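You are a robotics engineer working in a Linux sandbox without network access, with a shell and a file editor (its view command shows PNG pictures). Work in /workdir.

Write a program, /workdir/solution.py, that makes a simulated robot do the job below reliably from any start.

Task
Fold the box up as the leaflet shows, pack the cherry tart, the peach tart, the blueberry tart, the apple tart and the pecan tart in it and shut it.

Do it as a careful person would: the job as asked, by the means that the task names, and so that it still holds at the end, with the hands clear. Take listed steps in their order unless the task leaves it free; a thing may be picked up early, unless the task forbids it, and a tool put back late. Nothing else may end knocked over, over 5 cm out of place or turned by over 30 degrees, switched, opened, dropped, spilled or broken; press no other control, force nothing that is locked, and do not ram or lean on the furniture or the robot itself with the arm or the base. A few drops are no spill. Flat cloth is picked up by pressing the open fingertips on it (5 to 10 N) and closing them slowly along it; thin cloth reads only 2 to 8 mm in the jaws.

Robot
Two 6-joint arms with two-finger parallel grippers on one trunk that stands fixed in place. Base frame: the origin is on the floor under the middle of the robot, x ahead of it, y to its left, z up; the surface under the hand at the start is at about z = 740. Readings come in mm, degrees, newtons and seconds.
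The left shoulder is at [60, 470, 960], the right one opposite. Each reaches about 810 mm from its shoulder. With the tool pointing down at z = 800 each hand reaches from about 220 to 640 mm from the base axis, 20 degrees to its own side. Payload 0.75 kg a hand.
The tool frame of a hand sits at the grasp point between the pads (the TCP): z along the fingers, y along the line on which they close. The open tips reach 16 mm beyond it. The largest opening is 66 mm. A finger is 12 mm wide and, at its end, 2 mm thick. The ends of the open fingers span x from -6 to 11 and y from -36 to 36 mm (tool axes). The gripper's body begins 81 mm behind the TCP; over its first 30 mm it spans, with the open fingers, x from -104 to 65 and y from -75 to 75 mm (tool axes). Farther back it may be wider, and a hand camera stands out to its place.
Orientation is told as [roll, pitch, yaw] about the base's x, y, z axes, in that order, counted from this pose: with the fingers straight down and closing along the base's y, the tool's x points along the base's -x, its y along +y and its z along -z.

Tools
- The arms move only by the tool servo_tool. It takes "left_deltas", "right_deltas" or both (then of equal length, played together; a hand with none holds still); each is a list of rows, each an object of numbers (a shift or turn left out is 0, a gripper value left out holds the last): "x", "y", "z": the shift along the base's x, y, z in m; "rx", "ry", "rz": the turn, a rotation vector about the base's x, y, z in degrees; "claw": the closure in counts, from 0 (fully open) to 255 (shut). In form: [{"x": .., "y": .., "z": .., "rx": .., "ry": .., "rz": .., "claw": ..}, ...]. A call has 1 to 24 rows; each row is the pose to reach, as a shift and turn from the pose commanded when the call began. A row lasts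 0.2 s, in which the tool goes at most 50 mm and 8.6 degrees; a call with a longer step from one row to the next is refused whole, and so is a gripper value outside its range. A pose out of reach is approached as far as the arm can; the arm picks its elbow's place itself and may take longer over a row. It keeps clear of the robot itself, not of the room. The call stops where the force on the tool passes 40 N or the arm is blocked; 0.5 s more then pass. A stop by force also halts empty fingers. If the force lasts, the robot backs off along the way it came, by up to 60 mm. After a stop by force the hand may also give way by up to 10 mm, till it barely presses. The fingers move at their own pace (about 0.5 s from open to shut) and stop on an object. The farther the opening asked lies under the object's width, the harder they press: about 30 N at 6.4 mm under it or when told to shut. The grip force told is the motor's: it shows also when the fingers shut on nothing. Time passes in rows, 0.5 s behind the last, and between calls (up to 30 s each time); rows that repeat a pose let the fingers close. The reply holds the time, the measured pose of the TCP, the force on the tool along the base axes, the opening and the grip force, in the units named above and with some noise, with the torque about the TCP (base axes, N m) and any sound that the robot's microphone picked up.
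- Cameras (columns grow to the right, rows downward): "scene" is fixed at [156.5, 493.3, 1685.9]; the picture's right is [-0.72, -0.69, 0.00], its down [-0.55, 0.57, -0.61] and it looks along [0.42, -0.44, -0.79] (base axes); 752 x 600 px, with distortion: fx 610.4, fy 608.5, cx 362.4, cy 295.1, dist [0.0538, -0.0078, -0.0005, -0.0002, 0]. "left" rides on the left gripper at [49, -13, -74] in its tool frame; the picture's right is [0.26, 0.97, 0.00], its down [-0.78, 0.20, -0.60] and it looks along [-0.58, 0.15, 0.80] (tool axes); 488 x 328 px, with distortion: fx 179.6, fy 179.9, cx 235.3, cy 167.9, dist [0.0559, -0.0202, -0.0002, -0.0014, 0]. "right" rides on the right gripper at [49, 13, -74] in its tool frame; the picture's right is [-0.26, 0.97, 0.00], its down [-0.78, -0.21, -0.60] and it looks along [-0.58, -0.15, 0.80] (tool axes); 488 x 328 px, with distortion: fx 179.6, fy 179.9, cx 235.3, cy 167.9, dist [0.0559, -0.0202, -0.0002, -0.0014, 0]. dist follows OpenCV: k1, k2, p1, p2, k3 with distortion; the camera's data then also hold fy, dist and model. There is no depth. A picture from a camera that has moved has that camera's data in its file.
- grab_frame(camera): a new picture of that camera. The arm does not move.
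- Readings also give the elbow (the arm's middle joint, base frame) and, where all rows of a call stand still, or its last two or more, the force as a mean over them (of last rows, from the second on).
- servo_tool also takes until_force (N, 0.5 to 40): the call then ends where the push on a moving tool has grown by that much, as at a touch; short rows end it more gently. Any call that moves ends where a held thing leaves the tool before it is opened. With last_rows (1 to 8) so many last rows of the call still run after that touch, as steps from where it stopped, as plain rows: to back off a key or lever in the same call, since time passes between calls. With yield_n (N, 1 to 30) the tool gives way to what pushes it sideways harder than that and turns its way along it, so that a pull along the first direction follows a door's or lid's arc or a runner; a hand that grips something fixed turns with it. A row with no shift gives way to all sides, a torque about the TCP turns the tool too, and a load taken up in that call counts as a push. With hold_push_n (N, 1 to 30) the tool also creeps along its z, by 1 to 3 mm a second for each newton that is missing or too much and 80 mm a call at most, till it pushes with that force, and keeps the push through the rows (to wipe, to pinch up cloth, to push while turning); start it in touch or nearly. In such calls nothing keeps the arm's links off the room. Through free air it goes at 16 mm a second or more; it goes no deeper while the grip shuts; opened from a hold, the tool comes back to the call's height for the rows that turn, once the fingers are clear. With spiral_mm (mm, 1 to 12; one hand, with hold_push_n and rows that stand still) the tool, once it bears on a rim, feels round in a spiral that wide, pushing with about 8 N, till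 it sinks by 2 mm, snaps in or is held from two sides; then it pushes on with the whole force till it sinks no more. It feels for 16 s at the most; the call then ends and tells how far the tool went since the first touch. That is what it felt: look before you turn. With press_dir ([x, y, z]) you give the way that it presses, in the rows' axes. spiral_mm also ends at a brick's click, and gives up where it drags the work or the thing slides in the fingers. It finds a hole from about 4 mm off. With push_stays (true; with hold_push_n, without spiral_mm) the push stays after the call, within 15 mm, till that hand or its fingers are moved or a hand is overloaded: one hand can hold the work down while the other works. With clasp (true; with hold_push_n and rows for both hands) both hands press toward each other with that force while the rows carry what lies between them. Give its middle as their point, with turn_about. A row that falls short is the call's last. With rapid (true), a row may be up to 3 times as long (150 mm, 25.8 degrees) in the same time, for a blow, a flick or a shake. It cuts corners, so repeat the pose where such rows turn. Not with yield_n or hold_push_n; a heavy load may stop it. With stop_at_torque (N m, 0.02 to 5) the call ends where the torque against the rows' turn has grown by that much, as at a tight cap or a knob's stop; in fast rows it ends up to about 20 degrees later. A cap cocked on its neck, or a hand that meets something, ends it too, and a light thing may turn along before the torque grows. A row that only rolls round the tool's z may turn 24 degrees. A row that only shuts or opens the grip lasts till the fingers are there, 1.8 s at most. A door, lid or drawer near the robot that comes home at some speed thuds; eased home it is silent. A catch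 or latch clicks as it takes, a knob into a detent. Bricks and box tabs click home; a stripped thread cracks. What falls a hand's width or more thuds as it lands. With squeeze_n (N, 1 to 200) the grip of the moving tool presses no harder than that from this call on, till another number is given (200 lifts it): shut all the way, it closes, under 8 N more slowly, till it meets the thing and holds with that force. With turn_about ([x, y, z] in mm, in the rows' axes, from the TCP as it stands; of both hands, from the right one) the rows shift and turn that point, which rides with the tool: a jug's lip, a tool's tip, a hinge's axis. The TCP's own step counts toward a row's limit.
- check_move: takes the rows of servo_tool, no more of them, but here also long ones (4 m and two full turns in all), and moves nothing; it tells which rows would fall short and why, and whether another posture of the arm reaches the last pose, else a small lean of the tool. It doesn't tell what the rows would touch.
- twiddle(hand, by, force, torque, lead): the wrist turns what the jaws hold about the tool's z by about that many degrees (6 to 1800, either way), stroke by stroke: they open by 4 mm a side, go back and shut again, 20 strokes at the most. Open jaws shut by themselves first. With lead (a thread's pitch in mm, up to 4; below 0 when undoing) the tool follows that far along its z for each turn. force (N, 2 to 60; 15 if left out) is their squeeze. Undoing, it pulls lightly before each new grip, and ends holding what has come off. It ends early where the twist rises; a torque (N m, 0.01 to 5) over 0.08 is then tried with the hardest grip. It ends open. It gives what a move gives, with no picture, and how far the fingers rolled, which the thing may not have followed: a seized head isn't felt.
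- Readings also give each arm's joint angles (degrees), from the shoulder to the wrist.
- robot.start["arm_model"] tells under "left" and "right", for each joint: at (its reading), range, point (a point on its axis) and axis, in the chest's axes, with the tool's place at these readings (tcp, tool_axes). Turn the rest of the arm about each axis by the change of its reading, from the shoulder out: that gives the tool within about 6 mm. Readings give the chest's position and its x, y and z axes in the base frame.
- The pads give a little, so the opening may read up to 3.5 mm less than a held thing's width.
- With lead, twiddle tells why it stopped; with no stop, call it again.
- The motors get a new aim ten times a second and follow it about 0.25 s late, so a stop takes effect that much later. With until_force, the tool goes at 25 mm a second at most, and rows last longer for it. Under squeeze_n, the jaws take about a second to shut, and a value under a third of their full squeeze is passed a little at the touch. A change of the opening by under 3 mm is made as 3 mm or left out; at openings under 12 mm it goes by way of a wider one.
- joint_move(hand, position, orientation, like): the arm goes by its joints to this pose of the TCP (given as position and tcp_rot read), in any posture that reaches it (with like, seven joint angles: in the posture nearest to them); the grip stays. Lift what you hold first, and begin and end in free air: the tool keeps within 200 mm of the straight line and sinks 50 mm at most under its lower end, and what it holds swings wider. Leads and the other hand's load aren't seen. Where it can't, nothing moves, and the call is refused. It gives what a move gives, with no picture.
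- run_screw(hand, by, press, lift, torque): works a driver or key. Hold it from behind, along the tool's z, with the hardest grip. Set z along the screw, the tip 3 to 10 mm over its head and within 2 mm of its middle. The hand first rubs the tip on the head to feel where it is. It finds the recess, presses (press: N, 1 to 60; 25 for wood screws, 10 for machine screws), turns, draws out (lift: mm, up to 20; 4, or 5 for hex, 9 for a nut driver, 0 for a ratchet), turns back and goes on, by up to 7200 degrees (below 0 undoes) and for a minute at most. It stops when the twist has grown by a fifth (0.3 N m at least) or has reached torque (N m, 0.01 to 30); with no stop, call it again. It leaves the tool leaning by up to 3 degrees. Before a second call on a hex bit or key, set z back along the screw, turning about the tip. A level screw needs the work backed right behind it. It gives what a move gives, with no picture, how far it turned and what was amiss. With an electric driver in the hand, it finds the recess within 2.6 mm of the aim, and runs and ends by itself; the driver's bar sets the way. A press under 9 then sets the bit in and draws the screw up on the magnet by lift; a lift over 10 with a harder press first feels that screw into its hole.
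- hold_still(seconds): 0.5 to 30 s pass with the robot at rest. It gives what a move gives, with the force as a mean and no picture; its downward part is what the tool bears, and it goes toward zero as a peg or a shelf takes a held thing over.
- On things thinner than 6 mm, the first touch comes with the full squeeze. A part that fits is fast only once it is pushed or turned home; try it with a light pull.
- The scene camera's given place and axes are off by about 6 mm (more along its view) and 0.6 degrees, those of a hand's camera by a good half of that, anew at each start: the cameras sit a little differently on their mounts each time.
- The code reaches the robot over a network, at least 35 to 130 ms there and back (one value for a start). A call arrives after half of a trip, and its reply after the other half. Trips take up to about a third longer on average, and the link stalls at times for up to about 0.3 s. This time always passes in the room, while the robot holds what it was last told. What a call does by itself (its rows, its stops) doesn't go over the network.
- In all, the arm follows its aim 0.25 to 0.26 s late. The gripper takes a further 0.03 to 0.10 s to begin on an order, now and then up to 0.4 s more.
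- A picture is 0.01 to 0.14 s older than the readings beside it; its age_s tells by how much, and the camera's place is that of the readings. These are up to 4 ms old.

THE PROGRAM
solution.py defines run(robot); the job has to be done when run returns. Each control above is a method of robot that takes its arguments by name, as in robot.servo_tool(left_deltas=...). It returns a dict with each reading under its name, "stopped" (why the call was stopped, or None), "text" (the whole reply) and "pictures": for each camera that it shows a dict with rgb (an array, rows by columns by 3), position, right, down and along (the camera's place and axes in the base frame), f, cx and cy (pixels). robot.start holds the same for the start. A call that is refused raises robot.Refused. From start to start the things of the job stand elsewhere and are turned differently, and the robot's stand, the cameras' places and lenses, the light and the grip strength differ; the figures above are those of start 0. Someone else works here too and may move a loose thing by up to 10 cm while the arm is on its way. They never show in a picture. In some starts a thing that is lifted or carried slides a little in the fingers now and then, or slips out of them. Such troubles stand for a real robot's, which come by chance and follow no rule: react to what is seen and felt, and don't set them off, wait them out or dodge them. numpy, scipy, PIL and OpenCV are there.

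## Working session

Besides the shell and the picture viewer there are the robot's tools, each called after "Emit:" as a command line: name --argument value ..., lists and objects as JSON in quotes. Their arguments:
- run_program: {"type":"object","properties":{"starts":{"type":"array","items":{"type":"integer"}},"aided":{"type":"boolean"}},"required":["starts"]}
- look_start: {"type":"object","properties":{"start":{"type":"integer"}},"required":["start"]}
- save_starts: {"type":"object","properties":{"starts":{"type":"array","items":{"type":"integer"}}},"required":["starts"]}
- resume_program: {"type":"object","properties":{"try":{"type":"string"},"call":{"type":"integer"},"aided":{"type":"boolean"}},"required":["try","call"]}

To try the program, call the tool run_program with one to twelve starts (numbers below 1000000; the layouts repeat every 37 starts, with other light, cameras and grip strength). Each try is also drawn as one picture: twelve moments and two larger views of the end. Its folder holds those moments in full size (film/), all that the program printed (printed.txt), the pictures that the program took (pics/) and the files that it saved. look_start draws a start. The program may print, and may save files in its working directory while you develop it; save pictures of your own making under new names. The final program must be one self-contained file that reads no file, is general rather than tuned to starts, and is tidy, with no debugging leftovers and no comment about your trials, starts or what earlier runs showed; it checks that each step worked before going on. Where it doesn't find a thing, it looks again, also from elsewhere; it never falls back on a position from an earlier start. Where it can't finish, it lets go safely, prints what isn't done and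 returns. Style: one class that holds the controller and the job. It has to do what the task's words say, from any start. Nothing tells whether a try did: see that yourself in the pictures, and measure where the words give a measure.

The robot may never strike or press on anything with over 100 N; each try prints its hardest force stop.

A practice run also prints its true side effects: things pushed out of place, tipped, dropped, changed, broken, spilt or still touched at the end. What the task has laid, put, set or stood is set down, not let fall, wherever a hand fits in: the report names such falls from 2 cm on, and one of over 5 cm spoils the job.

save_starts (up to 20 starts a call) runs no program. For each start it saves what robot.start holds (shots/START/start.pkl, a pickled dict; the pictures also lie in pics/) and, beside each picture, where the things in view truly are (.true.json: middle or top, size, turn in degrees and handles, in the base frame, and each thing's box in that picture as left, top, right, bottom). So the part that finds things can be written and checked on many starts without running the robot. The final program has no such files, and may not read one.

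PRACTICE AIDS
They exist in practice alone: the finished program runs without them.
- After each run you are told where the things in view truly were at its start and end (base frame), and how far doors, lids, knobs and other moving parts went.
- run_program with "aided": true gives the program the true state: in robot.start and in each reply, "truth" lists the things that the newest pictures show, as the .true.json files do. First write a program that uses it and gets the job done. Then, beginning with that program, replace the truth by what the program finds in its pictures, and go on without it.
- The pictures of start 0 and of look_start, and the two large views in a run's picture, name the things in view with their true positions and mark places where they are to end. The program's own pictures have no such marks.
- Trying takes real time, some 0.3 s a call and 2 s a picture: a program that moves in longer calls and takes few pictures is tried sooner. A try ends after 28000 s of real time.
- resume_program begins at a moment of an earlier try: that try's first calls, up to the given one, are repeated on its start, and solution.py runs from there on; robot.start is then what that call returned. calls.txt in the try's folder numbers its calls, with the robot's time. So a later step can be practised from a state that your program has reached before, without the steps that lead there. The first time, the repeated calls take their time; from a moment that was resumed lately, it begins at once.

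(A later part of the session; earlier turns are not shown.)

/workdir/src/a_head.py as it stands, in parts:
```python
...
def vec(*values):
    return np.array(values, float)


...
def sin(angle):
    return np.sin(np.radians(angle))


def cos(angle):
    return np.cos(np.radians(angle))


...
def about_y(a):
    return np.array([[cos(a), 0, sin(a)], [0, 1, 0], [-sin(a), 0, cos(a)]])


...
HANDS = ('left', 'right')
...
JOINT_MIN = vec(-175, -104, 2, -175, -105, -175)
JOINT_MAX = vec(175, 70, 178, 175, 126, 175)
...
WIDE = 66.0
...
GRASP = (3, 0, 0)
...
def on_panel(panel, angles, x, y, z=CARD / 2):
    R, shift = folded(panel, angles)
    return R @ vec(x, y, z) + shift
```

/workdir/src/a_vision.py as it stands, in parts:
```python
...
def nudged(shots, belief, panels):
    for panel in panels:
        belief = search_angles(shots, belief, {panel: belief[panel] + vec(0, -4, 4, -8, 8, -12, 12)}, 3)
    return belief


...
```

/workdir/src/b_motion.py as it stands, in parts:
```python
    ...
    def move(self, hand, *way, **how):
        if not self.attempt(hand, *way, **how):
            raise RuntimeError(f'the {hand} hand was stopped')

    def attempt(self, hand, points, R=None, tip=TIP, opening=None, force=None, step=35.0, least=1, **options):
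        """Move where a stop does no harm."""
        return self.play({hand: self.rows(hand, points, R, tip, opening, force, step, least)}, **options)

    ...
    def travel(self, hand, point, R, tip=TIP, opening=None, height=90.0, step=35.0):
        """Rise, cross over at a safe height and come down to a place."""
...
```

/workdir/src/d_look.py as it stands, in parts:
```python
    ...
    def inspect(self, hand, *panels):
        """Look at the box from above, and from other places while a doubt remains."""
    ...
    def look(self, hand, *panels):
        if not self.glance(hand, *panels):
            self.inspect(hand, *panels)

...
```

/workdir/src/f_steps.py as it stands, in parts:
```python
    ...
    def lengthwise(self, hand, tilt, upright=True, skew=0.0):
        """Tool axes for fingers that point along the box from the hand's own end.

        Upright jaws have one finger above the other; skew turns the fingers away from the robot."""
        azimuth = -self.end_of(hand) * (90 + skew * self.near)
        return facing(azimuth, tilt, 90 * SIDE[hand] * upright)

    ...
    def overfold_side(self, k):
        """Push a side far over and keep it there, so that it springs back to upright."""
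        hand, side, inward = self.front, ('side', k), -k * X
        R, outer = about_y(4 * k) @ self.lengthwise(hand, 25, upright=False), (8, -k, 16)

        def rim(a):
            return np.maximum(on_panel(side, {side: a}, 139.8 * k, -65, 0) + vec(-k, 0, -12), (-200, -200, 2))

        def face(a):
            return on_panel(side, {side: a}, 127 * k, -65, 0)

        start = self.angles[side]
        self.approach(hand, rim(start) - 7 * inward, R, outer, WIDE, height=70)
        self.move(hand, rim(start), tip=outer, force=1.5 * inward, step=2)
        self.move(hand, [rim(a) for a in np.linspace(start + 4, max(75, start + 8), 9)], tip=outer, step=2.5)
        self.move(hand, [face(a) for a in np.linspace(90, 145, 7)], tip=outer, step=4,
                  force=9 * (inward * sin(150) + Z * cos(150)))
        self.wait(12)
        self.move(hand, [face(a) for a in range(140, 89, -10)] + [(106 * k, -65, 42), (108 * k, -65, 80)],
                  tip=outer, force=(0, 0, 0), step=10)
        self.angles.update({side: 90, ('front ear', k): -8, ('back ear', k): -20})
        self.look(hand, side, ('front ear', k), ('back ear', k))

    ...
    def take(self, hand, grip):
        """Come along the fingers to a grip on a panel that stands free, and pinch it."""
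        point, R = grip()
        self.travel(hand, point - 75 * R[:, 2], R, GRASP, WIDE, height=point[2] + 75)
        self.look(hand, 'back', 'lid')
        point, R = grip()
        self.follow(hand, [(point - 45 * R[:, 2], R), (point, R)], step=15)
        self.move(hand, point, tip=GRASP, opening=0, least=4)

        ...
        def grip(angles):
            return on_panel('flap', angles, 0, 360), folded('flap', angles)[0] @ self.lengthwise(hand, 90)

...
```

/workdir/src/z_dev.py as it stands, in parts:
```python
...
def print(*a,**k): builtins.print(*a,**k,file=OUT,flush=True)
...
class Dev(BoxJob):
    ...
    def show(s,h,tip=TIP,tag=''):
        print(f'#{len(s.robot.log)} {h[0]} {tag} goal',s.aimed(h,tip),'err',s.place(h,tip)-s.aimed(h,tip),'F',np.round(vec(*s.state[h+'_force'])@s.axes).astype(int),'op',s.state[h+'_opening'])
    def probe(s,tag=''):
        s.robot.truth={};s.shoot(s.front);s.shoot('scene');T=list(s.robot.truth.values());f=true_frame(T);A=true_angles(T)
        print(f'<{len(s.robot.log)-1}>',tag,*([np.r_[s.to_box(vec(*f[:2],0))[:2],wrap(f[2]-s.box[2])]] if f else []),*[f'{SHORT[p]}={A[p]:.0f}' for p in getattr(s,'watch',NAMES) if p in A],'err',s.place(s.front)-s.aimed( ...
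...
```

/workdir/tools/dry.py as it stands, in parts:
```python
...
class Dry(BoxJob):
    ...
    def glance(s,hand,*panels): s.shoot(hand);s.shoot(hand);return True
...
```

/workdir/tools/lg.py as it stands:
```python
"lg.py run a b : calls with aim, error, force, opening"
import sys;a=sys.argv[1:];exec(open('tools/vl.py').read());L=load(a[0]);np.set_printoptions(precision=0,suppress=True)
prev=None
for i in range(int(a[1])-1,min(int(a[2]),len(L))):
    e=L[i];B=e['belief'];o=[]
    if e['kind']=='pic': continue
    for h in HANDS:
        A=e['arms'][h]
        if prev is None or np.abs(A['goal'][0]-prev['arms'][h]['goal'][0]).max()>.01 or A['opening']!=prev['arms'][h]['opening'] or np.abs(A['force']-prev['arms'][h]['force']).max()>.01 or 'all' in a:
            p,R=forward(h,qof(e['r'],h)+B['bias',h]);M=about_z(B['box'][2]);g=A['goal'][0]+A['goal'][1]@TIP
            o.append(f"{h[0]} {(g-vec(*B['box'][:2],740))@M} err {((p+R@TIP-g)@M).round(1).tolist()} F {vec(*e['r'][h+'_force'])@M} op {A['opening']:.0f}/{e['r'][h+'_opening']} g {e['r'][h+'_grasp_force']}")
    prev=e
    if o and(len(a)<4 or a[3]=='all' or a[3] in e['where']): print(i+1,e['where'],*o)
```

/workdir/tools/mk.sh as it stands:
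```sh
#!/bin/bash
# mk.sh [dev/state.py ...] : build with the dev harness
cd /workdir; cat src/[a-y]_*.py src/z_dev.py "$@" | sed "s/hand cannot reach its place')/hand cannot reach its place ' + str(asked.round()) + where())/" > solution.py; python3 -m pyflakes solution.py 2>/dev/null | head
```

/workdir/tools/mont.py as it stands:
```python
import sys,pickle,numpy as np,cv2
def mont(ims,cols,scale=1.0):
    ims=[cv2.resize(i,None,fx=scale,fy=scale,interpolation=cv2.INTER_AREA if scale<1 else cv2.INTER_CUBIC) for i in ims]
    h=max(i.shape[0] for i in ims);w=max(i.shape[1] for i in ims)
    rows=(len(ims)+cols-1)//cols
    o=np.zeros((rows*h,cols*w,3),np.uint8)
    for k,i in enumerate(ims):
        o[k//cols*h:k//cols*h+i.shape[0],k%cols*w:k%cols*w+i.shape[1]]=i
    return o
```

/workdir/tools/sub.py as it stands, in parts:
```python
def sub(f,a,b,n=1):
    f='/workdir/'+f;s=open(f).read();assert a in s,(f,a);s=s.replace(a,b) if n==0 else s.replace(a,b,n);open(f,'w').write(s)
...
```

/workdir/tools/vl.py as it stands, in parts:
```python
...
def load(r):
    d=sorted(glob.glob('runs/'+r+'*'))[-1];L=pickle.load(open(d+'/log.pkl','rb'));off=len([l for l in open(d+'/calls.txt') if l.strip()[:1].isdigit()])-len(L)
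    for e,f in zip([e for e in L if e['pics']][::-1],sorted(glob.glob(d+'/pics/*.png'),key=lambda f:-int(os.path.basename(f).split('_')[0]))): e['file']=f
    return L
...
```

```bash
cd /workdir; python3 tools/lg.py 064_start7 92 156 all | cut -c1-260; grep -n "stopped in row" runs/064_start7/calls.txt | head; sed -n 140,150p runs/064_start7/calls.txt | cut -c1-400
```

```text
93 hold:961 l [ 13. -89. 130.] err [0.1, 1.8, -0.2] F [ 2. -4.  1.] op 66/65.9 g 0.2 r [ 11. 150.  90.] err [1.5, -1.2, 0.3] F [ 0.  1. -4.] op 0/0.0 g 19.5
94 hold:961 l [ 13. -89. 130.] err [-0.2, 2.6, 0.1] F [ 2. -4.  1.] op 66/65.9 g 0.1 r [-55.  60.  90.] err [0.4, 1.7, -0.9] F [5. 3. 1.] op 0/0.0 g 18.6
97 hold:961 l [ 12. -90. 130.] err [-0.2, 2.9, 0.2] F [ 2. -3.  0.] op 66/65.9 g 0.0 r [-55.  60.  14.] err [-0.3, 2.3, -1.4] F [5. 4. 2.] op 0/0.0 g 19.6
98 hold:961 l [ 12. -90. 130.] err [-0.3, 3.1, 0.2] F [ 2. -3.  1.] op 66/65.9 g 0.1 r [-55.  60.   4.] err [-1.1, 1.0, 0.4] F [4. 2. 3.] op 0/0.0 g 19.0
99 hold:961 l [ 12. -90. 130.] err [0.0, 3.1, -0.2] F [ 3. -3.  0.] op 66/65.9 g 0.1 r [-55.  60.   4.] err [-1.1, 1.0, -0.1] F [ 2. -0. 17.] op 0/0.0 g 18.4
100 lift_ear:1064 l [-113. -126.   85.] err [0.1, -0.2, -0.7] F [ 7. -7.  0.] op 66/65.9 g 0.1 r [-55.  60.   4.] err [-1.4, 1.0, -0.1] F [ 3.  2. 17.] op 0/0.0 g 18.7
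103 lift_ear:1064 l [-113. -126.   16.] err [-1.1, -1.1, 0.8] F [-2.  1.  2.] op 66/65.9 g 0.0 r [-55.  61.   4.] err [-1.4, 1.0, -0.1] F [ 3.  1. 18.] op 0/0.0 g 18.7
104 lift_ear:1065 l [-113. -126.    8.] err [-0.3, -2.0, -0.4] F [ 0. -1.  2.] op 66/65.9 g 0.0 r [-55.  61.   4.] err [-1.4, 1.0, -0.0] F [ 3.  3. 19.] op 0/0.0 g 18.9
105 touch_down:848 l [-113. -126.    8.] err [-0.2, -2.1, -0.7] F [ 0. -0.  2.] op 66/65.9 g 0.0 r [-55.  61.   4.] err [-1.4, 1.0, -0.0] F [ 2.  1. 19.] op 0/0.0 g 18.7
106 touch_down:848 l [-113. -126.    7.] err [-0.1, -2.0, -1.4] F [ 2. -1.  2.] op 66/65.9 g 0.1 r [-55.  61.   4.] err [-1.4, 1.0, -0.0] F [ 3.  2. 18.] op 0/0.0 g 19.1
107 touch_down:848 l [-113. -126.    7.] err [-0.4, -1.8, -0.9] F [-1. -1.  1.] op 66/65.9 g 0.1 r [-55.  61.   4.] err [-1.4, 1.0, -0.0] F [ 3.  2. 18.] op 0/0.0 g 18.9
108 touch_down:848 l [-113. -126.    6.] err [-0.2, -2.1, -0.8] F [ 2. -2.  5.] op 66/65.9 g 0.0 r [-55.  61.   4.] err [-1.5, 1.0, -0.0] F [ 1.  1. 18.] op 0/0.0 g 19.4
109 touch_down:848 l [-113. -126.    5.] err [-0.2, -2.0, -0.1] F [ 1. -2.  7.] op 66/66.0 g 0.8 r [-55.  61.   4.] err [-1.5, 1.0, -0.1] F [ 2.  1. 18.] op 0/0.0 g 18.7
110 lift_ear:1067 l [-113. -121.    5.] err [-0.6, -1.7, -0.2] F [ 7. -7.  2.] op 66/66.0 g 0.6 r [-55.  61.   4.] err [-1.5, 1.0, -0.1] F [ 3.  1. 19.] op 0/0.0 g 19.0
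111 lift_ear:1068 l [-113. -121.    5.] err [1.4, 2.7, -0.2] F [-1. -9.  6.] op 66/66.0 g 0.2 r [-55.  61.   4.] err [-1.6, 1.3, -0.1] F [ 2.  3. 20.] op 0/0.0 g 18.8
112 lift_ear:1069 l [-113. -121.    7.] err [1.4, 2.9, -1.8] F [-5. -6. -3.] op 66/66.0 g 0.1 r [-55.  61.   4.] err [-1.6, 1.5, -0.1] F [ 4.  3. 20.] op 0/0.0 g 18.8
113 lift_ear:1071 l [-113. -112.   36.] err [1.6, 4.7, 4.3] F [-1. -5. -3.] op 66/66.0 g 0.3 r [-55.  61.   4.] err [-1.7, 1.7, -0.1] F [ 3.  3. 20.] op 0/0.0 g 18.7
114 lift_ear:1072 l [-113. -112.   36.] err [1.3, 5.6, 5.5] F [-2. -4. -1.] op 66/66.0 g 0.4 r [-55.  61.   4.] err [-1.7, 1.8, -0.1] F [ 2.  2. 20.] op 0/0.0 g 18.8
115 lift_ear:1073 l [-113. -137.   37.] err [-1.5, -0.6, 1.5] F [-7.  4. -2.] op 66/65.9 g 0.0 r [-55.  61.   4.] err [-1.7, 1.7, -0.1] F [ 2.  3. 20.] op 0/0.0 g 18.8
118 lift_ear:1077 l [-113. -137.   37.] err [-1.3, -1.5, 1.4] F [ 6. -4.  1.] op 66/65.9 g 0.1 r [-54.  60.   4.] err [-1.8, 1.7, -0.1] F [ 2.  2. 19.] op 0/0.0 g 18.9
119 lift_ear:1078 l [-113. -113.   22.] err [0.5, -0.2, -0.7] F [ 6. -4.  2.] op 66/66.0 g 0.0 r [-54.  60.   4.] err [-1.8, 1.6, -0.1] F [ 2.  2. 19.] op 0/0.0 g 18.8
120 start_side:1091 l [-118.  -94.   40.] err [0.4, -0.6, -0.4] F [ 1. -2. -4.] op 66/66.0 g 0.4 r [-54.  60.   4.] err [-1.8, 1.6, -0.1] F [ 1.  2. 20.] op 0/0.0 g 18.8
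121 start_side:1092 l [-115. -110.   21.] err [-0.8, 0.2, 2.1] F [ 9. -6.  5.] op 0/2.0 g 24.7 r [-54.  60.   4.] err [-1.9, 1.6, -0.1] F [ 1.  0. 17.] op 0/0.0 g 18.7
122 start_side:1093 l [ -92. -110.   32.] err [-1.0, -0.8, 1.5] F [-2. -2.  5.] op 0/2.1 g 24.4 r [-54.  60.   4.] err [-1.8, 1.5, -0.1] F [ 0.  1. 18.] op 0/0.0 g 18.7
123 start_side:1094 l [ -92. -110.   32.] err [-1.0, -0.8, 1.5] F [-2. -1.  5.] op 0/2.0 g 23.4 r [-54.  60.   4.] err [-1.8, 1.5, -0.1] F [ 1.  2. 18.] op 0/0.0 g 18.2
124 start_side:1095 l [ -92. -110.   32.] err [0.8, -0.6, -0.7] F [-1. -0.  2.] op 40/40.2 g 0.0 r [-54.  60.   4.] err [-1.8, 1.5, -0.1] F [ 1.  2. 19.] op 0/0.0 g 18.5
125 start_side:1096 l [ -71. -139.   80.] err [-0.3, 0.7, 1.3] F [-3.  4. -4.] op 40/40.0 g 0.1 r [-54.  60.   4.] err [-1.8, 1.5, -0.1] F [ 1.  2. 20.] op 0/0.0 g 18.8
126 flatten_ear:1103 l [-102. -130.   70.] err [0.3, -0.5, -0.0] F [ 6. -5.  2.] op 0/0.0 g 18.1 r [-54.  60.   4.] err [-1.9, 1.4, -0.1] F [ 0.  0. 19.] op 0/0.0 g 18.7
127 flatten_ear:1103 l [-102. -130.   52.] err [-0.7, -0.7, 0.4] F [-2.  1.  2.] op 0/0.0 g 18.4 r [-54.  60.   4.] err [-1.9, 1.4, -0.1] F [ 1.  1. 19.] op 0/0.0 g 19.2
128 flatten_ear:1104 l [-102. -140.    7.] err [-1.1, 0.8, 1.8] F [-1.  2.  4.] op 0/0.0 g 17.9 r [-54.  60.   4.] err [-1.9, 1.4, -0.1] F [-0.  1. 18.] op 0/0.0 g 18.6
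129 flatten_ear:1105 l [-102. -140.    7.] err [-0.9, 0.6, 0.7] F [-0.  1.  5.] op 0/0.0 g 18.4 r [-54.  60.   4.] err [-1.9, 1.4, -0.1] F [ 1.  0. 18.] op 0/0.0 g 18.6
130 let_up:835 l [-103. -139.    8.] err [-0.4, -0.7, 0.4] F [ 2. -2. -3.] op 0/0.0 g 18.2 r [-54.  60.   4.] err [-1.9, 1.4, -0.1] F [ 2.  1. 20.] op 0/0.0 g 18.9
131 let_up:836 l [-103. -139.   21.] err [-2.3, 0.5, 2.2] F [-4.  5. -4.] op 0/0.0 g 17.7 r [-54.  60.   4.] err [-1.9, 1.4, -0.1] F [ 1.  1. 19.] op 0/0.0 g 18.9
134 let_up:835 l [-103. -139.   21.] err [-2.1, 0.2, 2.6] F [-3.  4. -3.] op 0/0.0 g 18.2 r [-56.  62.   5.] err [0.4, 0.1, -0.9] F [4. 3. 4.] op 0/0.0 g 18.9
135 let_up:836 l [-103. -139.   21.] err [-2.3, 0.0, 2.8] F [-4.  3. -2.] op 0/0.0 g 18.2 r [-56.  62.  18.] err [-1.1, 0.1, 2.6] F [-5. -3. -4.] op 0/0.0 g 18.6
136 hold:961 l [-103. -139.   21.] err [-2.3, -0.1, 3.0] F [-3.  3. -4.] op 0/0.0 g 18.4 r [ 0. 45. 14.] err [-1.1, -0.1, 2.9] F [-5. -4. -4.] op 0/0.0 g 18.8
137 hold:961 l [-103. -139.   21.] err [-2.3, -0.2, 3.3] F [-5.  3. -4.] op 0/0.0 g 17.9 r [ 0. 45.  4.] err [0.5, -0.9, 0.4] F [2. 3. 4.] op 0/0.0 g 18.8
138 hold:961 l [-103. -139.   21.] err [-2.2, -0.3, 3.4] F [-3.  3. -3.] op 0/0.0 g 18.1 r [ 0. 45.  4.] err [-0.7, -1.0, -0.2] F [-1. -2. 16.] op 0/0.0 g 18.5
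139 overfold_side:1122 l [-103. -139.   70.] err [-1.3, -0.5, 0.5] F [ 2. -1. -4.] op 0/0.0 g 17.7 r [ 0. 45.  4.] err [-0.8, -1.0, -0.2] F [ 0. -0. 16.] op 0/0.0 g 19.1
140 overfold_side:1122 l [-111.  -60.   74.] err [0.3, -0.9, -1.2] F [ 7. -7.  0.] op 66/65.7 g 0.1 r [ 0. 45.  4.] err [-0.8, -0.9, -0.2] F [ 2.  1. 17.] op 0/0.0 g 18.9
143 overfold_side:1122 l [-111.  -60.    7.] err [1.0, -0.2, 0.7] F [-2.  0.  2.] op 66/65.7 g 0.1 r [ 1. 44.  4.] err [-0.8, -1.0, -0.3] F [ 2.  1. 18.] op 0/0.0 g 19.0
144 overfold_side:1123 l [-104.  -60.    7.] err [1.2, 2.9, 5.4] F [-11.   7.  -2.] op 66/66.0 g 1.0 r [ 1. 44.  4.] err [-0.8, -1.0, -0.3] F [ 1.  2. 20.] op 0/0.0 g 18.2
145 overfold_side:1124 l [-72. -60.  40.] err [-19.7, 2.1, -10.7] F [-12.   8.  -4.] op 66/66.0 g 1.1 r [ 1. 44.  4.] err [-0.4, -1.4, -0.2] F [ 2.  0. 18.] op 0/0.0 g 18.8
146 overfold_side:1124 l [-72. -60.  40.] err [1.6, 1.5, 2.0] F [-11.   6.  -3.] op 66/66.0 g 0.7 r [ 1. 44.  4.] err [-0.0, -1.5, -0.1] F [ 1.  2. 18.] op 0/0.0 g 18.6
147 overfold_side:1125 l [-31. -60.  28.] err [-7.6, 0.7, 13.2] F [ 3. -5.  1.] op 66/65.9 g 0.7 r [ 1. 44.  4.] err [0.4, -3.0, 2.3] F [ 1. -1.  0.] op 0/0.0 g 0.0
148 overfold_side:1125 l [-38. -60.  41.] err [0.6, 0.4, 0.2] F [-2.  2. -0.] op 66/65.7 g 0.6 r [ 1. 44.  4.] err [0.4, -2.9, 2.2] F [0. 0. 1.] op 0/0.0 g 0.0
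149 overfold_side:1125 l [-38. -60.  41.] err [0.6, 0.4, 0.2] F [-2.  2. -0.] op 66/65.7 g 0.2 r [ 1. 41.  6.] err [0.1, 0.6, -0.4] F [ 1.  1. -1.] op 0/0.0 g 0.0
150 overfold_side:1125 l [-38. -60.  41.] err [0.4, 0.3, 0.3] F [-2.  2. -1.] op 66/65.7 g 0.1 r [ 1. 41.  6.] err [0.9, 2.6, -2.3] F [-3. -3.  8.] op 0/0.0 g 0.1
151 release:841 l [-38. -59.  41.] err [-0.5, 0.1, -0.3] F [-6.  7. -2.] op 66/65.7 g 0.1 r [ 1. 41.  6.] err [0.9, 2.7, -2.4] F [-3. -2.  7.] op 0/0.0 g 0.1
152 release:842 l [-38. -59.  41.] err [-0.5, 0.0, -0.2] F [-5.  6. -3.] op 66/65.7 g 0.1 r [ 1. 41.  6.] err [0.9, 2.7, -2.4] F [-3. -1.  8.] op 0/0.0 g 0.1
153 let_go:1539 l [-41. -76. 130.] err [0.3, -0.5, 1.1] F [ 0. -1. -4.] op 66/65.7 g 0.1 r [ 1. 41.  6.] err [1.0, 2.7, -2.4] F [-2. -2.  9.] op 0/0.0 g 0.0
154 release:841 l [-41. -76. 130.] err [-0.5, 0.3, 2.7] F [ 1. -1. -3.] op 66/65.7 g 0.1 r [ 2. 44.  4.] err [-0.6, -4.0, 6.1] F [ 1. -2. 10.] op 20/19.1 g 0.1
155 release:842 l [-41. -76. 130.] err [-0.7, 0.5, 3.2] F [ 0. -2. -4.] op 66/65.7 g 0.1 r [ 2. 44.  4.] err [-0.6, -3.9, 6.1] F [ 1. -1. 10.] op 20/18.9 g 0.1
156 let_go:1539 l [-41. -76. 130.] err [-1.3, 0.9, 4.7] F [ 0. -1. -2.] op 66/65.7 g 0.1 r [  8.  67. 130.] err [-0.8, 1.2, 0.2] F [ 1. -0. -4.] op 20/20.0 g 0.0
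140 208.0 s servo_tool
141 208.2 s grab_frame
142 208.4 s grab_frame
143 210.2 s servo_tool
144 211.6 s servo_tool
145 214.8 s servo_tool
146 218.1 s servo_tool
147 220.8 s servo_tool
148 221.6 s joint_move
149 222.4 s joint_move
150 223.7 s servo_tool
```

```bash
cd /workdir; cat tools/rs.py; cat runs/064_start7/printed.txt | tail -12; ls dev | tail -30; cat dev/x1.py 2>/dev/null | head -30
```

```text
"rs.py run stage [last] | rs.py run c=CALL [last]: write dev/state.py with the controller's state at a stage's start, or after a look (CALL = its last picture)"
import sys,glob,pickle,re,numpy as np
from types import SimpleNamespace
_z=open('/workdir/src/z_dev.py').read();exec(_z[_z.index('def plain'):_z.index('def unplain')])
run=sorted(glob.glob('/workdir/runs/'+sys.argv[1]+'*'))[-1];L=pickle.load(open(run+'/log.pkl','rb'));marks=pickle.load(open(run+'/marks.pkl','rb'))
if '=' in sys.argv[2]:
    n=int(sys.argv[2][2:]);k,_,S=[m for m in marks if m[1]<=n][-1];e=L[n-1];B=L[n]['belief'];assert e['kind']=='pic'
    S.update(plain(dict(state=e['r'],arms={h:SimpleNamespace(**a) for h,a in e['arms'].items()},box=B['box'],angles={p:B[p] for p in S['angles']})))
else:
    k=int(sys.argv[2]);(_,n,S),=[m for m in marks if m[0]==k]
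total=len([l for l in open(run+'/calls.txt') if re.match(r'\s*\d',l)])
open('/workdir/dev/state.py','w').write(f'FIRST={k}\nLAST={sys.argv[3] if len(sys.argv)>3 else 99}\nSTATE='+repr(S)+'\n');print(run.split('/')[-1],'call',total-len(L)+n)
e1.py
e2.py
e3.py
e4.py
e5.py
e6.py
e7.py
e8.py
f1.py
f2.py
f3.py
f4.py
f5.py
f6.py
f_steps_old.py
kin.py
lib0.py
lib1.py
state.py
steps.py
steps_old.py
vis.py
x1.py
def experiment(s):
    s.watch=('front','top','inner');hand=s.front
    s.set_frame(*s.box+vec(*s.axes[:2,:2]@(-1,-2),0));s.angles.update(top=50,inner=64)
    s.hold(s.back,looking=False)
    high, low = (3, -SIDE[hand], 16), (3, SIDE[hand], 16)
    turns = np.linspace(110, 159, 5)
    s.travel(hand, (0, -140, 34), s.lengthwise(hand, 58), low, WIDE, height=110)
    s.move(hand, (0, -98, 34), tip=low, force=(0,5,0), step=6);s.probe('raised')
    s.move(hand, (0, -98, 32), s.lengthwise(hand, 22), low, 42, step=4);s.probe('over')
    tilts = np.interp(turns, (90, 150), (28, -20))
    arc = np.array([on_panel('inner', {'front': 90, 'top': 0.5*a, 'inner': 0.5*a},0, y, 0) for a,y in zip(turns,np.linspace(-181,-187,5))])
    gapes = np.where(tilts > 0, (arc[:, 1] + 99) / cos(tilts),(arc[:, 1] + 99) * cos(tilts) + (arc[:, 2] - 50) * sin(tilts))
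    for a,p,t,g,f in zip(turns,arc,tilts,gapes,np.linspace((0,4,-1),(0,0,-3),5)):
        s.attempt(hand,p,s.lengthwise(hand,t),high,max(g,24),force=f,step=5);s.probe(f'a {a:.0f} p {p} t {t:.0f} g {g:.0f}')
    s.lock_front();s.probe('locked')
```

```bash
cd /workdir; python3 tools/rs.py 064_start7 c=142; cat > dev/x1.py <<'EOF'
def experiment(s):
    k=-1;hand, side, inward = s.front, ('side', k), -k * X
    s.watch=(side,('front ear',k),('back ear',k),'front','back')
    R, outer = about_y(4 * k) @ s.lengthwise(hand, 25, upright=False), (8, -k, 16)
    def rim(a): return np.maximum(on_panel(side, {side: a}, 139.8 * k, -65, 0) + vec(-k, 0, -12), (-200, -200, 2))
    def face(a): return on_panel(side, {side: a}, 127 * k, -65, 0)
    start = s.angles[side];p=rim(start)-7*inward
    s.move(hand,[vec(*p[:2],70),p],R,outer)
    s.move(hand, rim(start), tip=outer, force=1.5 * inward, step=2)
    s.move(hand, [rim(a) for a in np.linspace(start + 4, max(75, start + 8), 9)], tip=outer, step=2.5)
    s.probe('75')
    A=np.linspace(90,145,12)
    F0=1.5*inward;F1=9 * (inward * sin(150) + Z * cos(150))
    for i,a in enumerate(A):
        ok=s.attempt(hand,face(a),tip=outer,step=4,force=F0+(F1-F0)*(i+2)/13)
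        s.probe(f'{a:.0f} {ok}');s.show(s.back)
        if not ok: break
EOF
tools/mk.sh dev/state.py dev/x1.py
```

```text
064_start7 call 142
```

Emit:
resume_program --try "064_start7" --call 142 --aided true

```text
start 7: the program ran to its end; ended at 235 s after 42 calls; force stops 0; side effects: tart box is still touched; tart box left side is still touched; picture: runs/065_start7/film.png
truly, at the start (base frame, mm): box middle [464.0, -21.0, 741.0], turned -175.0 degrees; cherry tart middle [274.0, -467.0, 760.0], turned -120.0 degrees; box inside top [464.0, -23.0, 743.0], turned -175.0 degrees; peach tart middle [350.0, -516.0, 760.0], turned -80.0 degrees; blueberry tart middle [430.0, -558.0, 760.0], turned -40.0 degrees; apple tart middle [498.0, 374.0, 760.0], turned -79.0 degrees; pecan tart middle [471.0, 284.0, 760.0], turned -39.0 degrees; box right lid wing middle [379.0, -269.0, 741.0], turned to 0.0 degrees (shut 90.0, open 0.0); box right front ear middle [338.0, 91.0, 741.0], turned to -0.0 degrees (shut 90.0, open 0.0); box lid flap middle [494.0, -367.0, 741.0], turned to 0.0 degrees (shut 90.0, open 0.0); box lid middle [484.0, -256.0, 741.0], turned to 0.0 degrees (shut 90.0, open 0.0); box right side middle [348.0, -31.0, 741.0], turned to 0.0 degrees (shut 90.0, open 0.0); cooling board middle [351.0, -514.0, 745.0], turned -120.0 degrees; box right back ear middle [359.0, -151.0, 741.0], turned to 0.0 degrees (shut 90.0, open 0.0); box front wall middle [453.0, 99.0, 741.0], turned to -0.0 degrees (shut 90.0, open 0.0); box wall top middle [451.0, 126.0, 741.0], turned to -0.0 degrees (shut 90.0, open 0.0)
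truly, at the end (base frame, mm): box middle [374.0, -24.0, 741.0], turned -174.0 degrees; cherry tart middle [274.0, -467.0, 760.0], turned -120.0 degrees; box inside top [374.0, -25.0, 743.0], turned -174.0 degrees; peach tart middle [350.0, -516.0, 760.0], turned -80.0 degrees; blueberry tart middle [430.0, -558.0, 760.0], turned -40.0 degrees; apple tart middle [498.0, 374.0, 760.0], turned -79.0 degrees; pecan tart middle [471.0, 284.0, 760.0], turned -39.0 degrees; box back wall middle [387.0, -144.0, 742.0], turned to 0.1 degrees (shut 90.0, open 0.0); box front wall middle [360.0, 96.0, 742.0], turned to 0.5 degrees (shut 90.0, open 0.0); box left front ear middle [439.0, 103.0, 767.0], turned to -29.6 degrees (shut 90.0, open 0.0); box left side middle [444.0, -16.0, 755.0], turned to 147.2 degrees (shut 90.0, open 0.0); box wall top middle [357.0, 123.0, 742.0], turned to 0.7 degrees (shut 90.0, open 0.0); box left back ear middle [465.0, -131.0, 765.0], turned to -28.4 degrees (shut 90.0, open 0.0); box inner wall middle [354.0, 150.0, 743.0], turned to 1.2 degrees (shut 90.0, open 0.0); box right side middle [259.0, -37.0, 742.0], turned to 0.0 degrees (shut 90.0, open 0.0); box right back ear middle [273.0, -156.0, 742.0], turned to 0.6 degrees (shut 90.0, open 0.0)
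truly, parts that move: box right lid wing turns from 90 (shut) to 0 (open) degrees: 0 at the start, 0 to 0 on the way, 0 at the end; box right front ear turns from 90 (shut) to 0 (open) degrees: -0 at the start, -0 to 0.1 on the way, 0.1 at the end; box lid flap turns from 90 (shut) to 0 (open) degrees: 0 at the start, 0 to 0 on the way, 0 at the end; box lid turns from 90 (shut) to 0 (open) degrees: 0 at the start, 0 to 0 on the way, -0 at the end; box right side turns from 90 (shut) to 0 (open) degrees: 0 at the start, 0 to 0 on the way, 0 at the end; box right back ear turns from 90 (shut) to 0 (open) degrees: 0 at the start, 0 to 0.6 on the way, 0.6 at the end; box front wall turns from 90 (shut) to 0 (open) degrees: -0 at the start, -2.9 to 0.7 on the way, 0.5 at the end; box wall top turns from 90 (shut) to 0 (open) degrees: -0 at the start, -0 to 0.7 on the way, 0.7 at the end
```

```bash
cd /workdir; cat runs/065_start7/out.txt | cut -c1-200
```

```text
<5> 75 [5.2 3.8 0.2] S-=76 FE-=10 BE-=0 front=0 back=0 err [2.3 1.2 0.9] F [12. -6.  4.] op 66.0 1.5
<8> 90 True [5.4 3.8 0.2] S-=91 FE-=10 BE-=0 front=0 back=0 err [1.9 1.5 1.5] F [10. -4.  4.] op 66.0 0.7
#9 r  goal [ 0.6 44.3  4. ] err [-0.1 -1.4 -0. ] F [ 2  0 19] op 0.0
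<11> 95 True [5.6 3.8 0.3] S-=100 FE-=10 BE-=0 front=0 back=0 err [4.6 1.2 1. ] F [11. -5.  2.] op 66.0 1.3
#12 r  goal [ 0.6 44.3  4. ] err [-0.1 -1.4 -0. ] F [ 1  2 19] op 0.0
<14> 100 True [5.6 3.8 0.3] S-=103 FE-=10 BE-=0 front=-0 back=0 err [3.4 1.1 1.4] F [13. -6.  2.] op 66.0 1.3
#15 r  goal [ 0.6 44.3  4. ] err [-0.1 -1.4 -0. ] F [ 3  3 21] op 0.0
<17> 105 True [5.6 3.8 0.3] S-=110 FE-=9 BE-=0 front=-2 back=0 err [4.9 1.4 1.9] F [12. -6.  2.] op 66.0 0.6
#18 r  goal [ 0.6 44.3  4. ] err [ 0.  -1.5  0.2] F [ 3  3 23] op 0.0
<20> 110 True [5.8 3.6 0.6] S-=116 FE-=8 BE-=0 front=-3 back=1 err [5.8 1.2 1.7] F [12. -5.  3.] op 66.0 0.4
#21 r  goal [ 0.6 44.3  4. ] err [-0.  -1.6  0.4] F [ 4  4 23] op 0.0
<23> 115 True [6.  3.8 0.9] S-=130 FE-=-1 BE-=0 front=1 back=0 err [12.4  1.1 -1.8] F [10. -5.  2.] op 66.0 0.8
#24 r  goal [ 0.6 44.3  4. ] err [ 0.4 -1.4 -0. ] F [ 2  0 18] op 0.0
<26> 120 True [6.4 3.7 0.9] S-=135 FE-=-1 BE-=-1 front=0 back=0 err [13.6  2.7 -0.9] F [10. -5.  1.] op 66.0 0.9
#27 r  goal [ 0.6 44.3  4. ] err [ 0.4 -1.4 -0.1] F [ 1  1 18] op 0.0
<29> 125 True [6.6 3.7 0.9] S-=136 FE-=-2 BE-=-2 front=0 back=0 err [12.   2.6  0.2] F [12. -6. -0.] op 66.0 0.9
#30 r  goal [ 0.6 44.3  4. ] err [ 0.4 -1.5 -0.1] F [ 2  1 20] op 0.0
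<32> 130 True [6.8 3.7 1. ] S-=138 FE-=-6 BE-=-6 front=0 back=0 err [11.2  2.6  1.3] F [13. -6.  0.] op 66.0 1.0
#33 r  goal [ 0.6 44.3  4. ] err [ 0.5 -1.6 -0. ] F [ 4  2 20] op 0.0
<35> 135 True [6.8 3.7 1. ] S-=140 FE-=-14 BE-=-12 front=0 back=0 err [10.6  2.6  2.3] F [14. -5. -1.] op 66.0 0.9
#36 r  goal [ 0.6 44.3  4. ] err [ 0.7 -1.6 -0. ] F [ 3  3 20] op 0.0
<38> 140 True [6.8 3.5 1.2] S-=143 FE-=-20 BE-=-18 front=0 back=0 err [10.6  2.4  3.4] F [14. -3. -4.] op 66.0 0.5
#39 r  goal [ 0.6 44.3  4. ] err [ 0.8 -1.6 -0. ] F [ 3  2 21] op 0.0
<41> 145 True [6.8 3.5 1.2] S-=147 FE-=-29 BE-=-28 front=0 back=0 err [10.3  2.6  3.8] F [  9.   2. -11.] op 66.0 0.7
#42 r  goal [ 0.6 44.3  4. ] err [ 0.8 -1.6 -0. ] F [ 2  2 19] op 0.0
time 234.5 calls 42
```

```bash
cd /workdir; grep -h "overfold_side\].*S[-+]=" runs/06[014]_*/out.txt | sed 's/.*\] //; s/was.*true([^)]*)//' | cut -c1-110; grep -h "flatten_ear\]" runs/06[14]_*/out.txt | sed 's/.*S[-+]=/S=/' | cut -c1-24 | tr '\n' ';'
```

```text
0.97   S-=90/90 FE-=-16/-16 BE-=-22/-22
0.95   S+=88/89 FE+=-10/-11 BE+=-20/-20
0.92   S-=92/93 FE-=2/-32 BE-=-33/-33
0.93   S+=89/89 FE+=-14/-13 BE+=-21/-21
0.94   S-=90/91 FE-=-24/-22 BE-=-27/-27
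0.84   S+=90/90 FE+=-17/-16 BE+=-23/-23
0.98   S-=90/91 FE-=-24/-24 BE-=-26/-28
0.89   S+=87/88 FE+=-8/-7 BE+=-18/-17
0.97   S+=92/92 FE+=-30/-30 BE+=-31/-32
0.95   S-=89/89 FE-=-14/-14 BE-=-21/-22
0.98   S-=92/92 FE-=-29/-29 BE-=-30/-31
0.94   S+=87/88 FE+=-6/-6 BE+=-16/-16
0.95   S-=91/92 FE-=-31/-30 BE-=-31/-32
0.84   S+=88/89 FE+=-9/-10 BE+=-19/-19
0.90   S-=90/90 FE-=-16/-17 BE-=-22/-23
0.82   S+=86/88 FE+=-7/-4 BE+=-15/-15
0.84   S-=91/93 FE-=1/-34 BE-=-33/-34
0.80   S+=90/89 FE+=-3/-15 BE+=-21/-22
0.82   S-=92/93 FE-=-9/-33 BE-=-32/-33
0.82   S+=90/91 FE+=-22/-22 BE+=-27/-27
0.85   S-=90/91 FE-=-25/-25 BE-=-27/-28
0.83   S+=88/89 FE+=-13/-12 BE+=-20/-20
0.94   S+=92/93 FE+=-34/-35 BE+=-35/-36
0.90   S-=88/89 FE-=-13/-13 BE-=-20/-21
0.82   S-=94/95 FE-=-8/-40 BE-=-39/-40
0.83   S+=90/90 FE+=-19/-20 BE+=-25/-25
0.73   S+=89/90 FE+=-8/-17 BE+=-21/-22
0.81   S-=86/87 FE-=-6/-4 BE-=-12/-13
S=19/18 FE-=8/10;S=17/18 FE+=12/10;S=18/18 FE-=9/9;S=4/18 FE+=11/10;S=18/17 FE+=9/10;S=17/18 FE-=12/10;S=18/18 FE-=9/10;S=17/19 FE+=11/10;S=17/17 FE-=9/10;S=17/18 FE+=11/10;S=18/17 FE-=9/9;S=17/18 FE+=13/11;S=20/18 FE-=9/9;S=17/18 FE+=10/10;S=18/17 FE-=9/10;S=21/22 FE+=7/6;S=18/18 FE-=8/9;S=17/18 FE+=10/10;S=18/17 FE+=9/10;S=17/18 FE-=11/10;S=18/17 FE-=9/9;S=15/17 FE+=12/10;S=20/18 FE+=9/9;S=17/18 FE-=12/10;
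```

```bash
cd /workdir; grep -n -B6 -A8 "cannot reach" runs/064_start1/out.txt | cut -c1-200; grep -n -B3 -A3 "cannot reach" runs/061_start4/out.txt | cut -c1-200
```

```text
60-== 9 fold a wing of the lid call 460 t 749 box [401. 146. 189.] lane 140
61-[465 l slide_tray] 0.68  was(-1 -1 -0) true(-0 3 -0) inner=102/89
62-[476 l inspect] 0.88  was(3 -5 0) true(-0 1 -0) inner=102/90
63-[479 l hold] 0.81  was(0 1 -0) true(0 2 -0) inner=102/90
64-[488 r take] 0.59 FAIL was(0 0 0) true(0 2 -0) inner=102/90 back=33/33 lid=-1
65-[494 r inspect] 0.75  was(-1 3 -0) true(0 4 -0) inner=102/90 back=31 lid=0
66:Trying to fold a wing of the lid: the right hand cannot reach its place [   3.   26.  103.   59.   70. -179.]command:677.
67-[502 r inspect] 0.78  was(-2 8 -0) true(1 4 -0) inner=102/90 back=31 lid=-0/-2 W-=-1/0
68-[505 l hold] 0.85  was(0 -2 0) true(1 2 -0) inner=102/90
69-[514 r take] 0.62  was(-3 1 -0) true(-1 4 -1) inner=102/90 back=30/32 lid=1
70-[524 r turn_wing] 0.83  was(1 0 1) true(1 3 -0) inner=102/90 back=33/34 lid=-3 W-=73
71-[535 r inspect] 0.74  was(-4 1 1) true(-0 5 -1) inner=102/90 back=31 lid=4 W-=90
72-== 10 fold the lid's flap call 536 t 922 box [361.   7. 178.] lane 140
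73-[540 r take] 0.72  was(0 -2 0) true(0 2 -0) inner=102/90 back=33 lid=3
74-[549 r fold_flap] 0.82  was(-1 1 -0) true(-1 3 -0) inner=102/90 back=33 lid=1 flap=54/55
58-[446 r slide_tray] 0.86  was(0 0 0) true(-4 3 0)
59-[456 r inspect] 0.92  was(-9 4 6) true(-4 3 -0)
60-[459 r hold] 0.90  was(-0 1 0) true(-5 3 0)
61:Trying to fold a wing of the lid: the left hand cannot reach its place [  12.   51.   32.   38.  111. -175.]command:638.
62-[473 l inspect] 0.90  was(4 10 0) true(-4 4 0) back=32/33 lid=-1/-1 W+=-0/0
63-[476 r slide_tray] 0.87  was(-0 -2 0) true(-4 2 0)
64-[486 r inspect] 0.95  was(1 -2 -0) true(-4 3 -0)
```

```bash
cd /workdir; cat tools/vl.py | head -20; cat > /tmp/j.py <<'EOF'
import sys,glob;exec(open('tools/vl.py').read());np.set_printoptions(precision=0,suppress=True,linewidth=200)
for run in sorted(glob.glob('runs/06[14]_*')):
    L=pickle.load(open(run+'/log.pkl','rb'));o={}
    for i,e in enumerate(L):
        if e['kind']=='pic':continue
        for h in HANDS:
            q=e['arms'][h].get('q')
            if q is None: continue
            m=np.minimum(q-JOINT_MIN,JOINT_MAX-q);j=m.argmin()
            if m[j]<7 and (i==0 or np.abs(q-L[i-1]['arms'][h].get('q',q*0)).max()>.01):
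                k=(e['where'].split(':')[0],h[0],j+1);o[k]=min(o.get(k,99),m[j])
    print(run[5:],' '.join(f'{k[0]}/{k[1]}/J{k[2]}={v:.0f}' for k,v in o.items()))
EOF
python3 /tmp/j.py
```

```text
"offline vision bench"
import sys,glob,pickle,time,os;sys.path.insert(0,'tools')
from mont import mont
for f in sorted(glob.glob('src/a_*.py')): exec(open(f).read())
_z=open('src/z_dev.py').read();exec(_z[_z.index('NAMES='):_z.index('class Logged')]);exec(_z[_z.index('def true_frame'):_z.index('def plain')])
np.set_printoptions(precision=2,suppress=True,linewidth=200)
def load(r):
    d=sorted(glob.glob('runs/'+r+'*'))[-1];L=pickle.load(open(d+'/log.pkl','rb'));off=len([l for l in open(d+'/calls.txt') if l.strip()[:1].isdigit()])-len(L)
    for e,f in zip([e for e in L if e['pics']][::-1],sorted(glob.glob(d+'/pics/*.png'),key=lambda f:-int(os.path.basename(f).split('_')[0]))): e['file']=f
    return L
def qof(r,h): return inverse(h,vec(*r[h+'_position']),Rotation.from_euler('xyz',r[h+'_tcp_rot'],degrees=True).as_matrix()@DOWN,np.delete(vec(*r[h+'_joint angles']),2))
def shot_of(e):
    (k,c),=e['pics'].items();c=c if 'rgb' in c else {**c,'rgb':cv2.imread(e['file'])[:,:,::-1]};s=picture(k,c,{h:qof(e['r'],h) for h in HANDS});s.e=e;return s
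def nominal(n):
    s=pickle.load(open(f'shots/{n}/start.pkl','rb')) if isinstance(n,int) else n;B={p:0. for p in PANELS}
    for k,c in s['pictures'].items():
        M=Rotation.from_matrix(np.array([c['right'],c['down'],c['along']]).T).as_matrix()
        if k=='scene': B['axes',k]=M;B['mount',k]=vec(*c['position'],0,0,0)
        else: B['axes',k]=forward(k,qof(s,k))[1].T@M;B['mount',k]=vec(48.7,-12.8*SIDE[k],-74,0,0,0);B['bias',k]=np.zeros(6)
    return B
061_start23 put/r/J2=4 release/r/J2=4
061_start3 
061_start4 take/l/J6=4 release/l/J6=3 let_go/l/J5=2
061_start8 
064_start1 put/r/J2=4 release/r/J2=4
064_start13 view/l/J5=4 slide_blank/l/J2=7
064_start15 slide_blank/r/J2=6 put/r/J2=4 release/r/J2=4
064_start17 
064_start27 
064_start30 
064_start7 roll_front/l/J2=5 lock_front/l/J2=7
064_start9 
```

```bash
cd /workdir; cat > /tmp/j.py <<'EOF'
import sys,glob;exec(open('tools/vl.py').read());np.set_printoptions(precision=0,suppress=True,linewidth=200)
for run in sorted(glob.glob('runs/06[14]_*')):
    L=pickle.load(open(run+'/log.pkl','rb'));M=pickle.load(open(run+'/marks.pkl','rb'))
    a=[m[1] for m in M if m[0]==9];b=[m[1] for m in M if m[0]==10]
    if not a or not b: continue
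    near=[m[2]['near'] for m in M][-1];h='right' if near==1 else 'left'
    print(run[5:],h,'bias',L[a[0]]['belief']['bias',h],end=' ')
    for e in L[a[0]:b[0]]:
        if e['kind']!='pic' and e['where'].split(':')[0] in('take','turn_wing'): print(int(e['arms'][h]['q'][5]),end=' ')
    print()
EOF
python3 /tmp/j.py; python3 tools/lg.py 061_start4 460 470 all | cut -c1-230
```

```text
061_start23 right bias [-1. -0.  0.  3. -1.  4.] 156 156 156 152 149 149 85 85 85 90 90 92 
061_start4 left bias [-0. -0. -0.  2. -1.  3.] -44 -171 152 152 152 149 147 147 86 86 86 91 91 93 
061_start8 right bias [-1. -0. -0.  3. -0.  1.] 159 159 159 156 158 158 158 154 157 157 157 153 156 156 156 153 
064_start1 right bias [ 0.  0. -0.  1. -1. -4.] 162 162 162 158 161 161 161 158 154 154 93 93 93 98 98 101 
064_start13 right bias [ 1.  0.  0. -5.  1.  2.] 155 155 155 151 148 148 86 86 86 91 91 94 
064_start15 right bias [ 0.  0.  0. -1. -1.  3.] 157 157 157 153 150 150 85 85 85 91 91 94 
064_start17 right bias [-0. -0. -0.  2. -1. -2.] 160 160 160 156 153 153 90 90 90 95 95 97 
064_start27 right bias [-2. -0. -0.  4.  1.  1.] 157 157 157 154 151 151 87 87 87 93 93 95 
064_start30 left bias [ 0. -0. -0.  1. -2. -1.] 160 160 160 156 153 153 88 88 88 94 94 97 
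064_start7 right bias [-1. -0.  0.  5. -1. -3.] 159 159 159 155 152 152 91 91 91 96 96 99 
064_start9 left bias [-0.  0. -0. -0.  2. -2.] 161 161 161 158 155 155 90 90 90 96 96 98 
461 hold:945 l [ 24. 254. 192.] err [3.8, -1.9, 15.0] F [-0.  1. -0.] op 66/64.2 g 0.1 r [ -0. -10.  14.] err [0.5, -0.8, 1.1] F [-1. -1.  2.] op 0/0.0 g 25.5
462 hold:945 l [ 24. 254. 192.] err [3.8, -1.9, 15.0] F [-0.  1.  1.] op 66/64.2 g 0.1 r [ -0. -10.   4.] err [0.4, -0.3, 0.4] F [-3. -5.  3.] op 0/0.0 g 25.6
463 hold:945 l [ 24. 254. 192.] err [3.7, -1.9, 14.9] F [0. 1. 0.] op 66/64.0 g 0.0 r [ -0. -10.   4.] err [1.0, -0.2, -0.7] F [ 4.  6. 17.] op 0/0.0 g 25.4
464 take:1286 l [ 24. 254. 236.] err [-1.8, -1.2, 0.5] F [-1.  0. -4.] op 66/64.0 g 0.0 r [ -0. -10.   4.] err [0.8, -0.4, -0.8] F [ 3.  6. 15.] op 0/0.0 g 25.8
465 take:1286 l [138. 255. 224.] err [0.3, 1.1, -0.4] F [-11.   0.  -2.] op 66/64.0 g 0.0 r [ -0. -10.   4.] err [0.8, -0.7, -0.8] F [ 3.  5. 14.] op 0/0.0 g 26.1
466 release:820 l [138. 256. 224.] err [0.2, 0.6, -0.9] F [-9.  1. -1.] op 66/64.0 g 0.1 r [ -0. -10.   4.] err [0.7, -0.7, -0.8] F [ 4.  5. 15.] op 0/0.0 g 25.8
467 release:821 l [138. 256. 224.] err [0.2, 0.7, -0.9] F [-9.  1. -2.] op 66/64.0 g 0.1 r [ -0. -10.   4.] err [0.7, -0.7, -0.8] F [ 2.  4. 16.] op 0/0.0 g 25.3
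468 let_go:1506 l [153. 278. 262.] err [-18.2, 1.3, 5.7] F [-1. -0. -1.] op 66/64.0 g 0.0 r [ -0. -10.   4.] err [0.7, -0.8, -0.8] F [ 3.  5. 16.] op 0/0.0 g 25.8
469 release:820 l [153. 278. 262.] err [-19.7, 1.9, 11.4] F [-1. -0. -1.] op 66/64.0 g 0.0 r [  1. -11.   3.] err [1.0, 3.6, 5.2] F [-1. -0. 12.] op 20/19.5 g 0.1
470 release:821 l [153. 278. 262.] err [-19.5, 1.9, 11.6] F [-1.  0.  0.] op 66/64.0 g 0.1 r [  1. -11.   3.] err [1.0, 3.6, 5.2] F [-1.  1. 10.] op 20/19.5 g 0.0
```

```bash
cd /workdir; cat tools/sub.py; cat > /tmp/e.py <<'EOF'
exec(open('tools/sub.py').read())
sub('src/f_steps.py','''        point, R = grip()
        self.travel(hand, point - 75 * R[:, 2], R, GRASP, WIDE, height=point[2] + 75)
        self.look(hand, 'back', 'lid')
        point, R = grip()
''','''        def line_up():
            point, R = grip()
            self.travel(hand, point - 75 * R[:, 2], R, GRASP, WIDE, height=point[2] + 75)

        line_up()
        if not self.glance(hand, 'back', 'lid'):
            self.inspect(hand, 'back', 'lid')
            line_up()
        point, R = grip()
''')
sub('src/f_steps.py',"np.linspace(90, 145, 7)], tip=outer, step=4,","np.linspace(90, 145, 7)], tip=outer, step=1.6,")
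sub('src/f_steps.py',"('front ear', k): -8, ('back ear', k): -20}","('front ear', k): -20, ('back ear', k): -25}")
sub('src/a_vision.py',"vec(0, -4, 4, -8, 8, -12, 12)","vec(0, -4, 4, -8, 8, -12, 12, -16, 16)")
EOF
python3 /tmp/e.py; echo "LAST=2" > dev/last.py; tools/mk.sh dev/last.py
```

```text
def sub(f,a,b,n=1):
    f='/workdir/'+f;s=open(f).read();assert a in s,(f,a);s=s.replace(a,b) if n==0 else s.replace(a,b,n);open(f,'w').write(s)
def method(f,name,text):
    "replace a method (or function) by new text"
    import re
    f='/workdir/'+f;s=open(f).read();m=re.search(r'^( *)def '+name+r'\(',s,re.M);ind=m[1]
    e=re.search(r'\n+(?= {0,%d}[^ \n])'%len(ind),s[m.end():]);end=m.end()+e.start() if e else len(s.rstrip())
    s=s[:m.start()]+text.strip('\n')+s[end:];open(f,'w').write(s)
```

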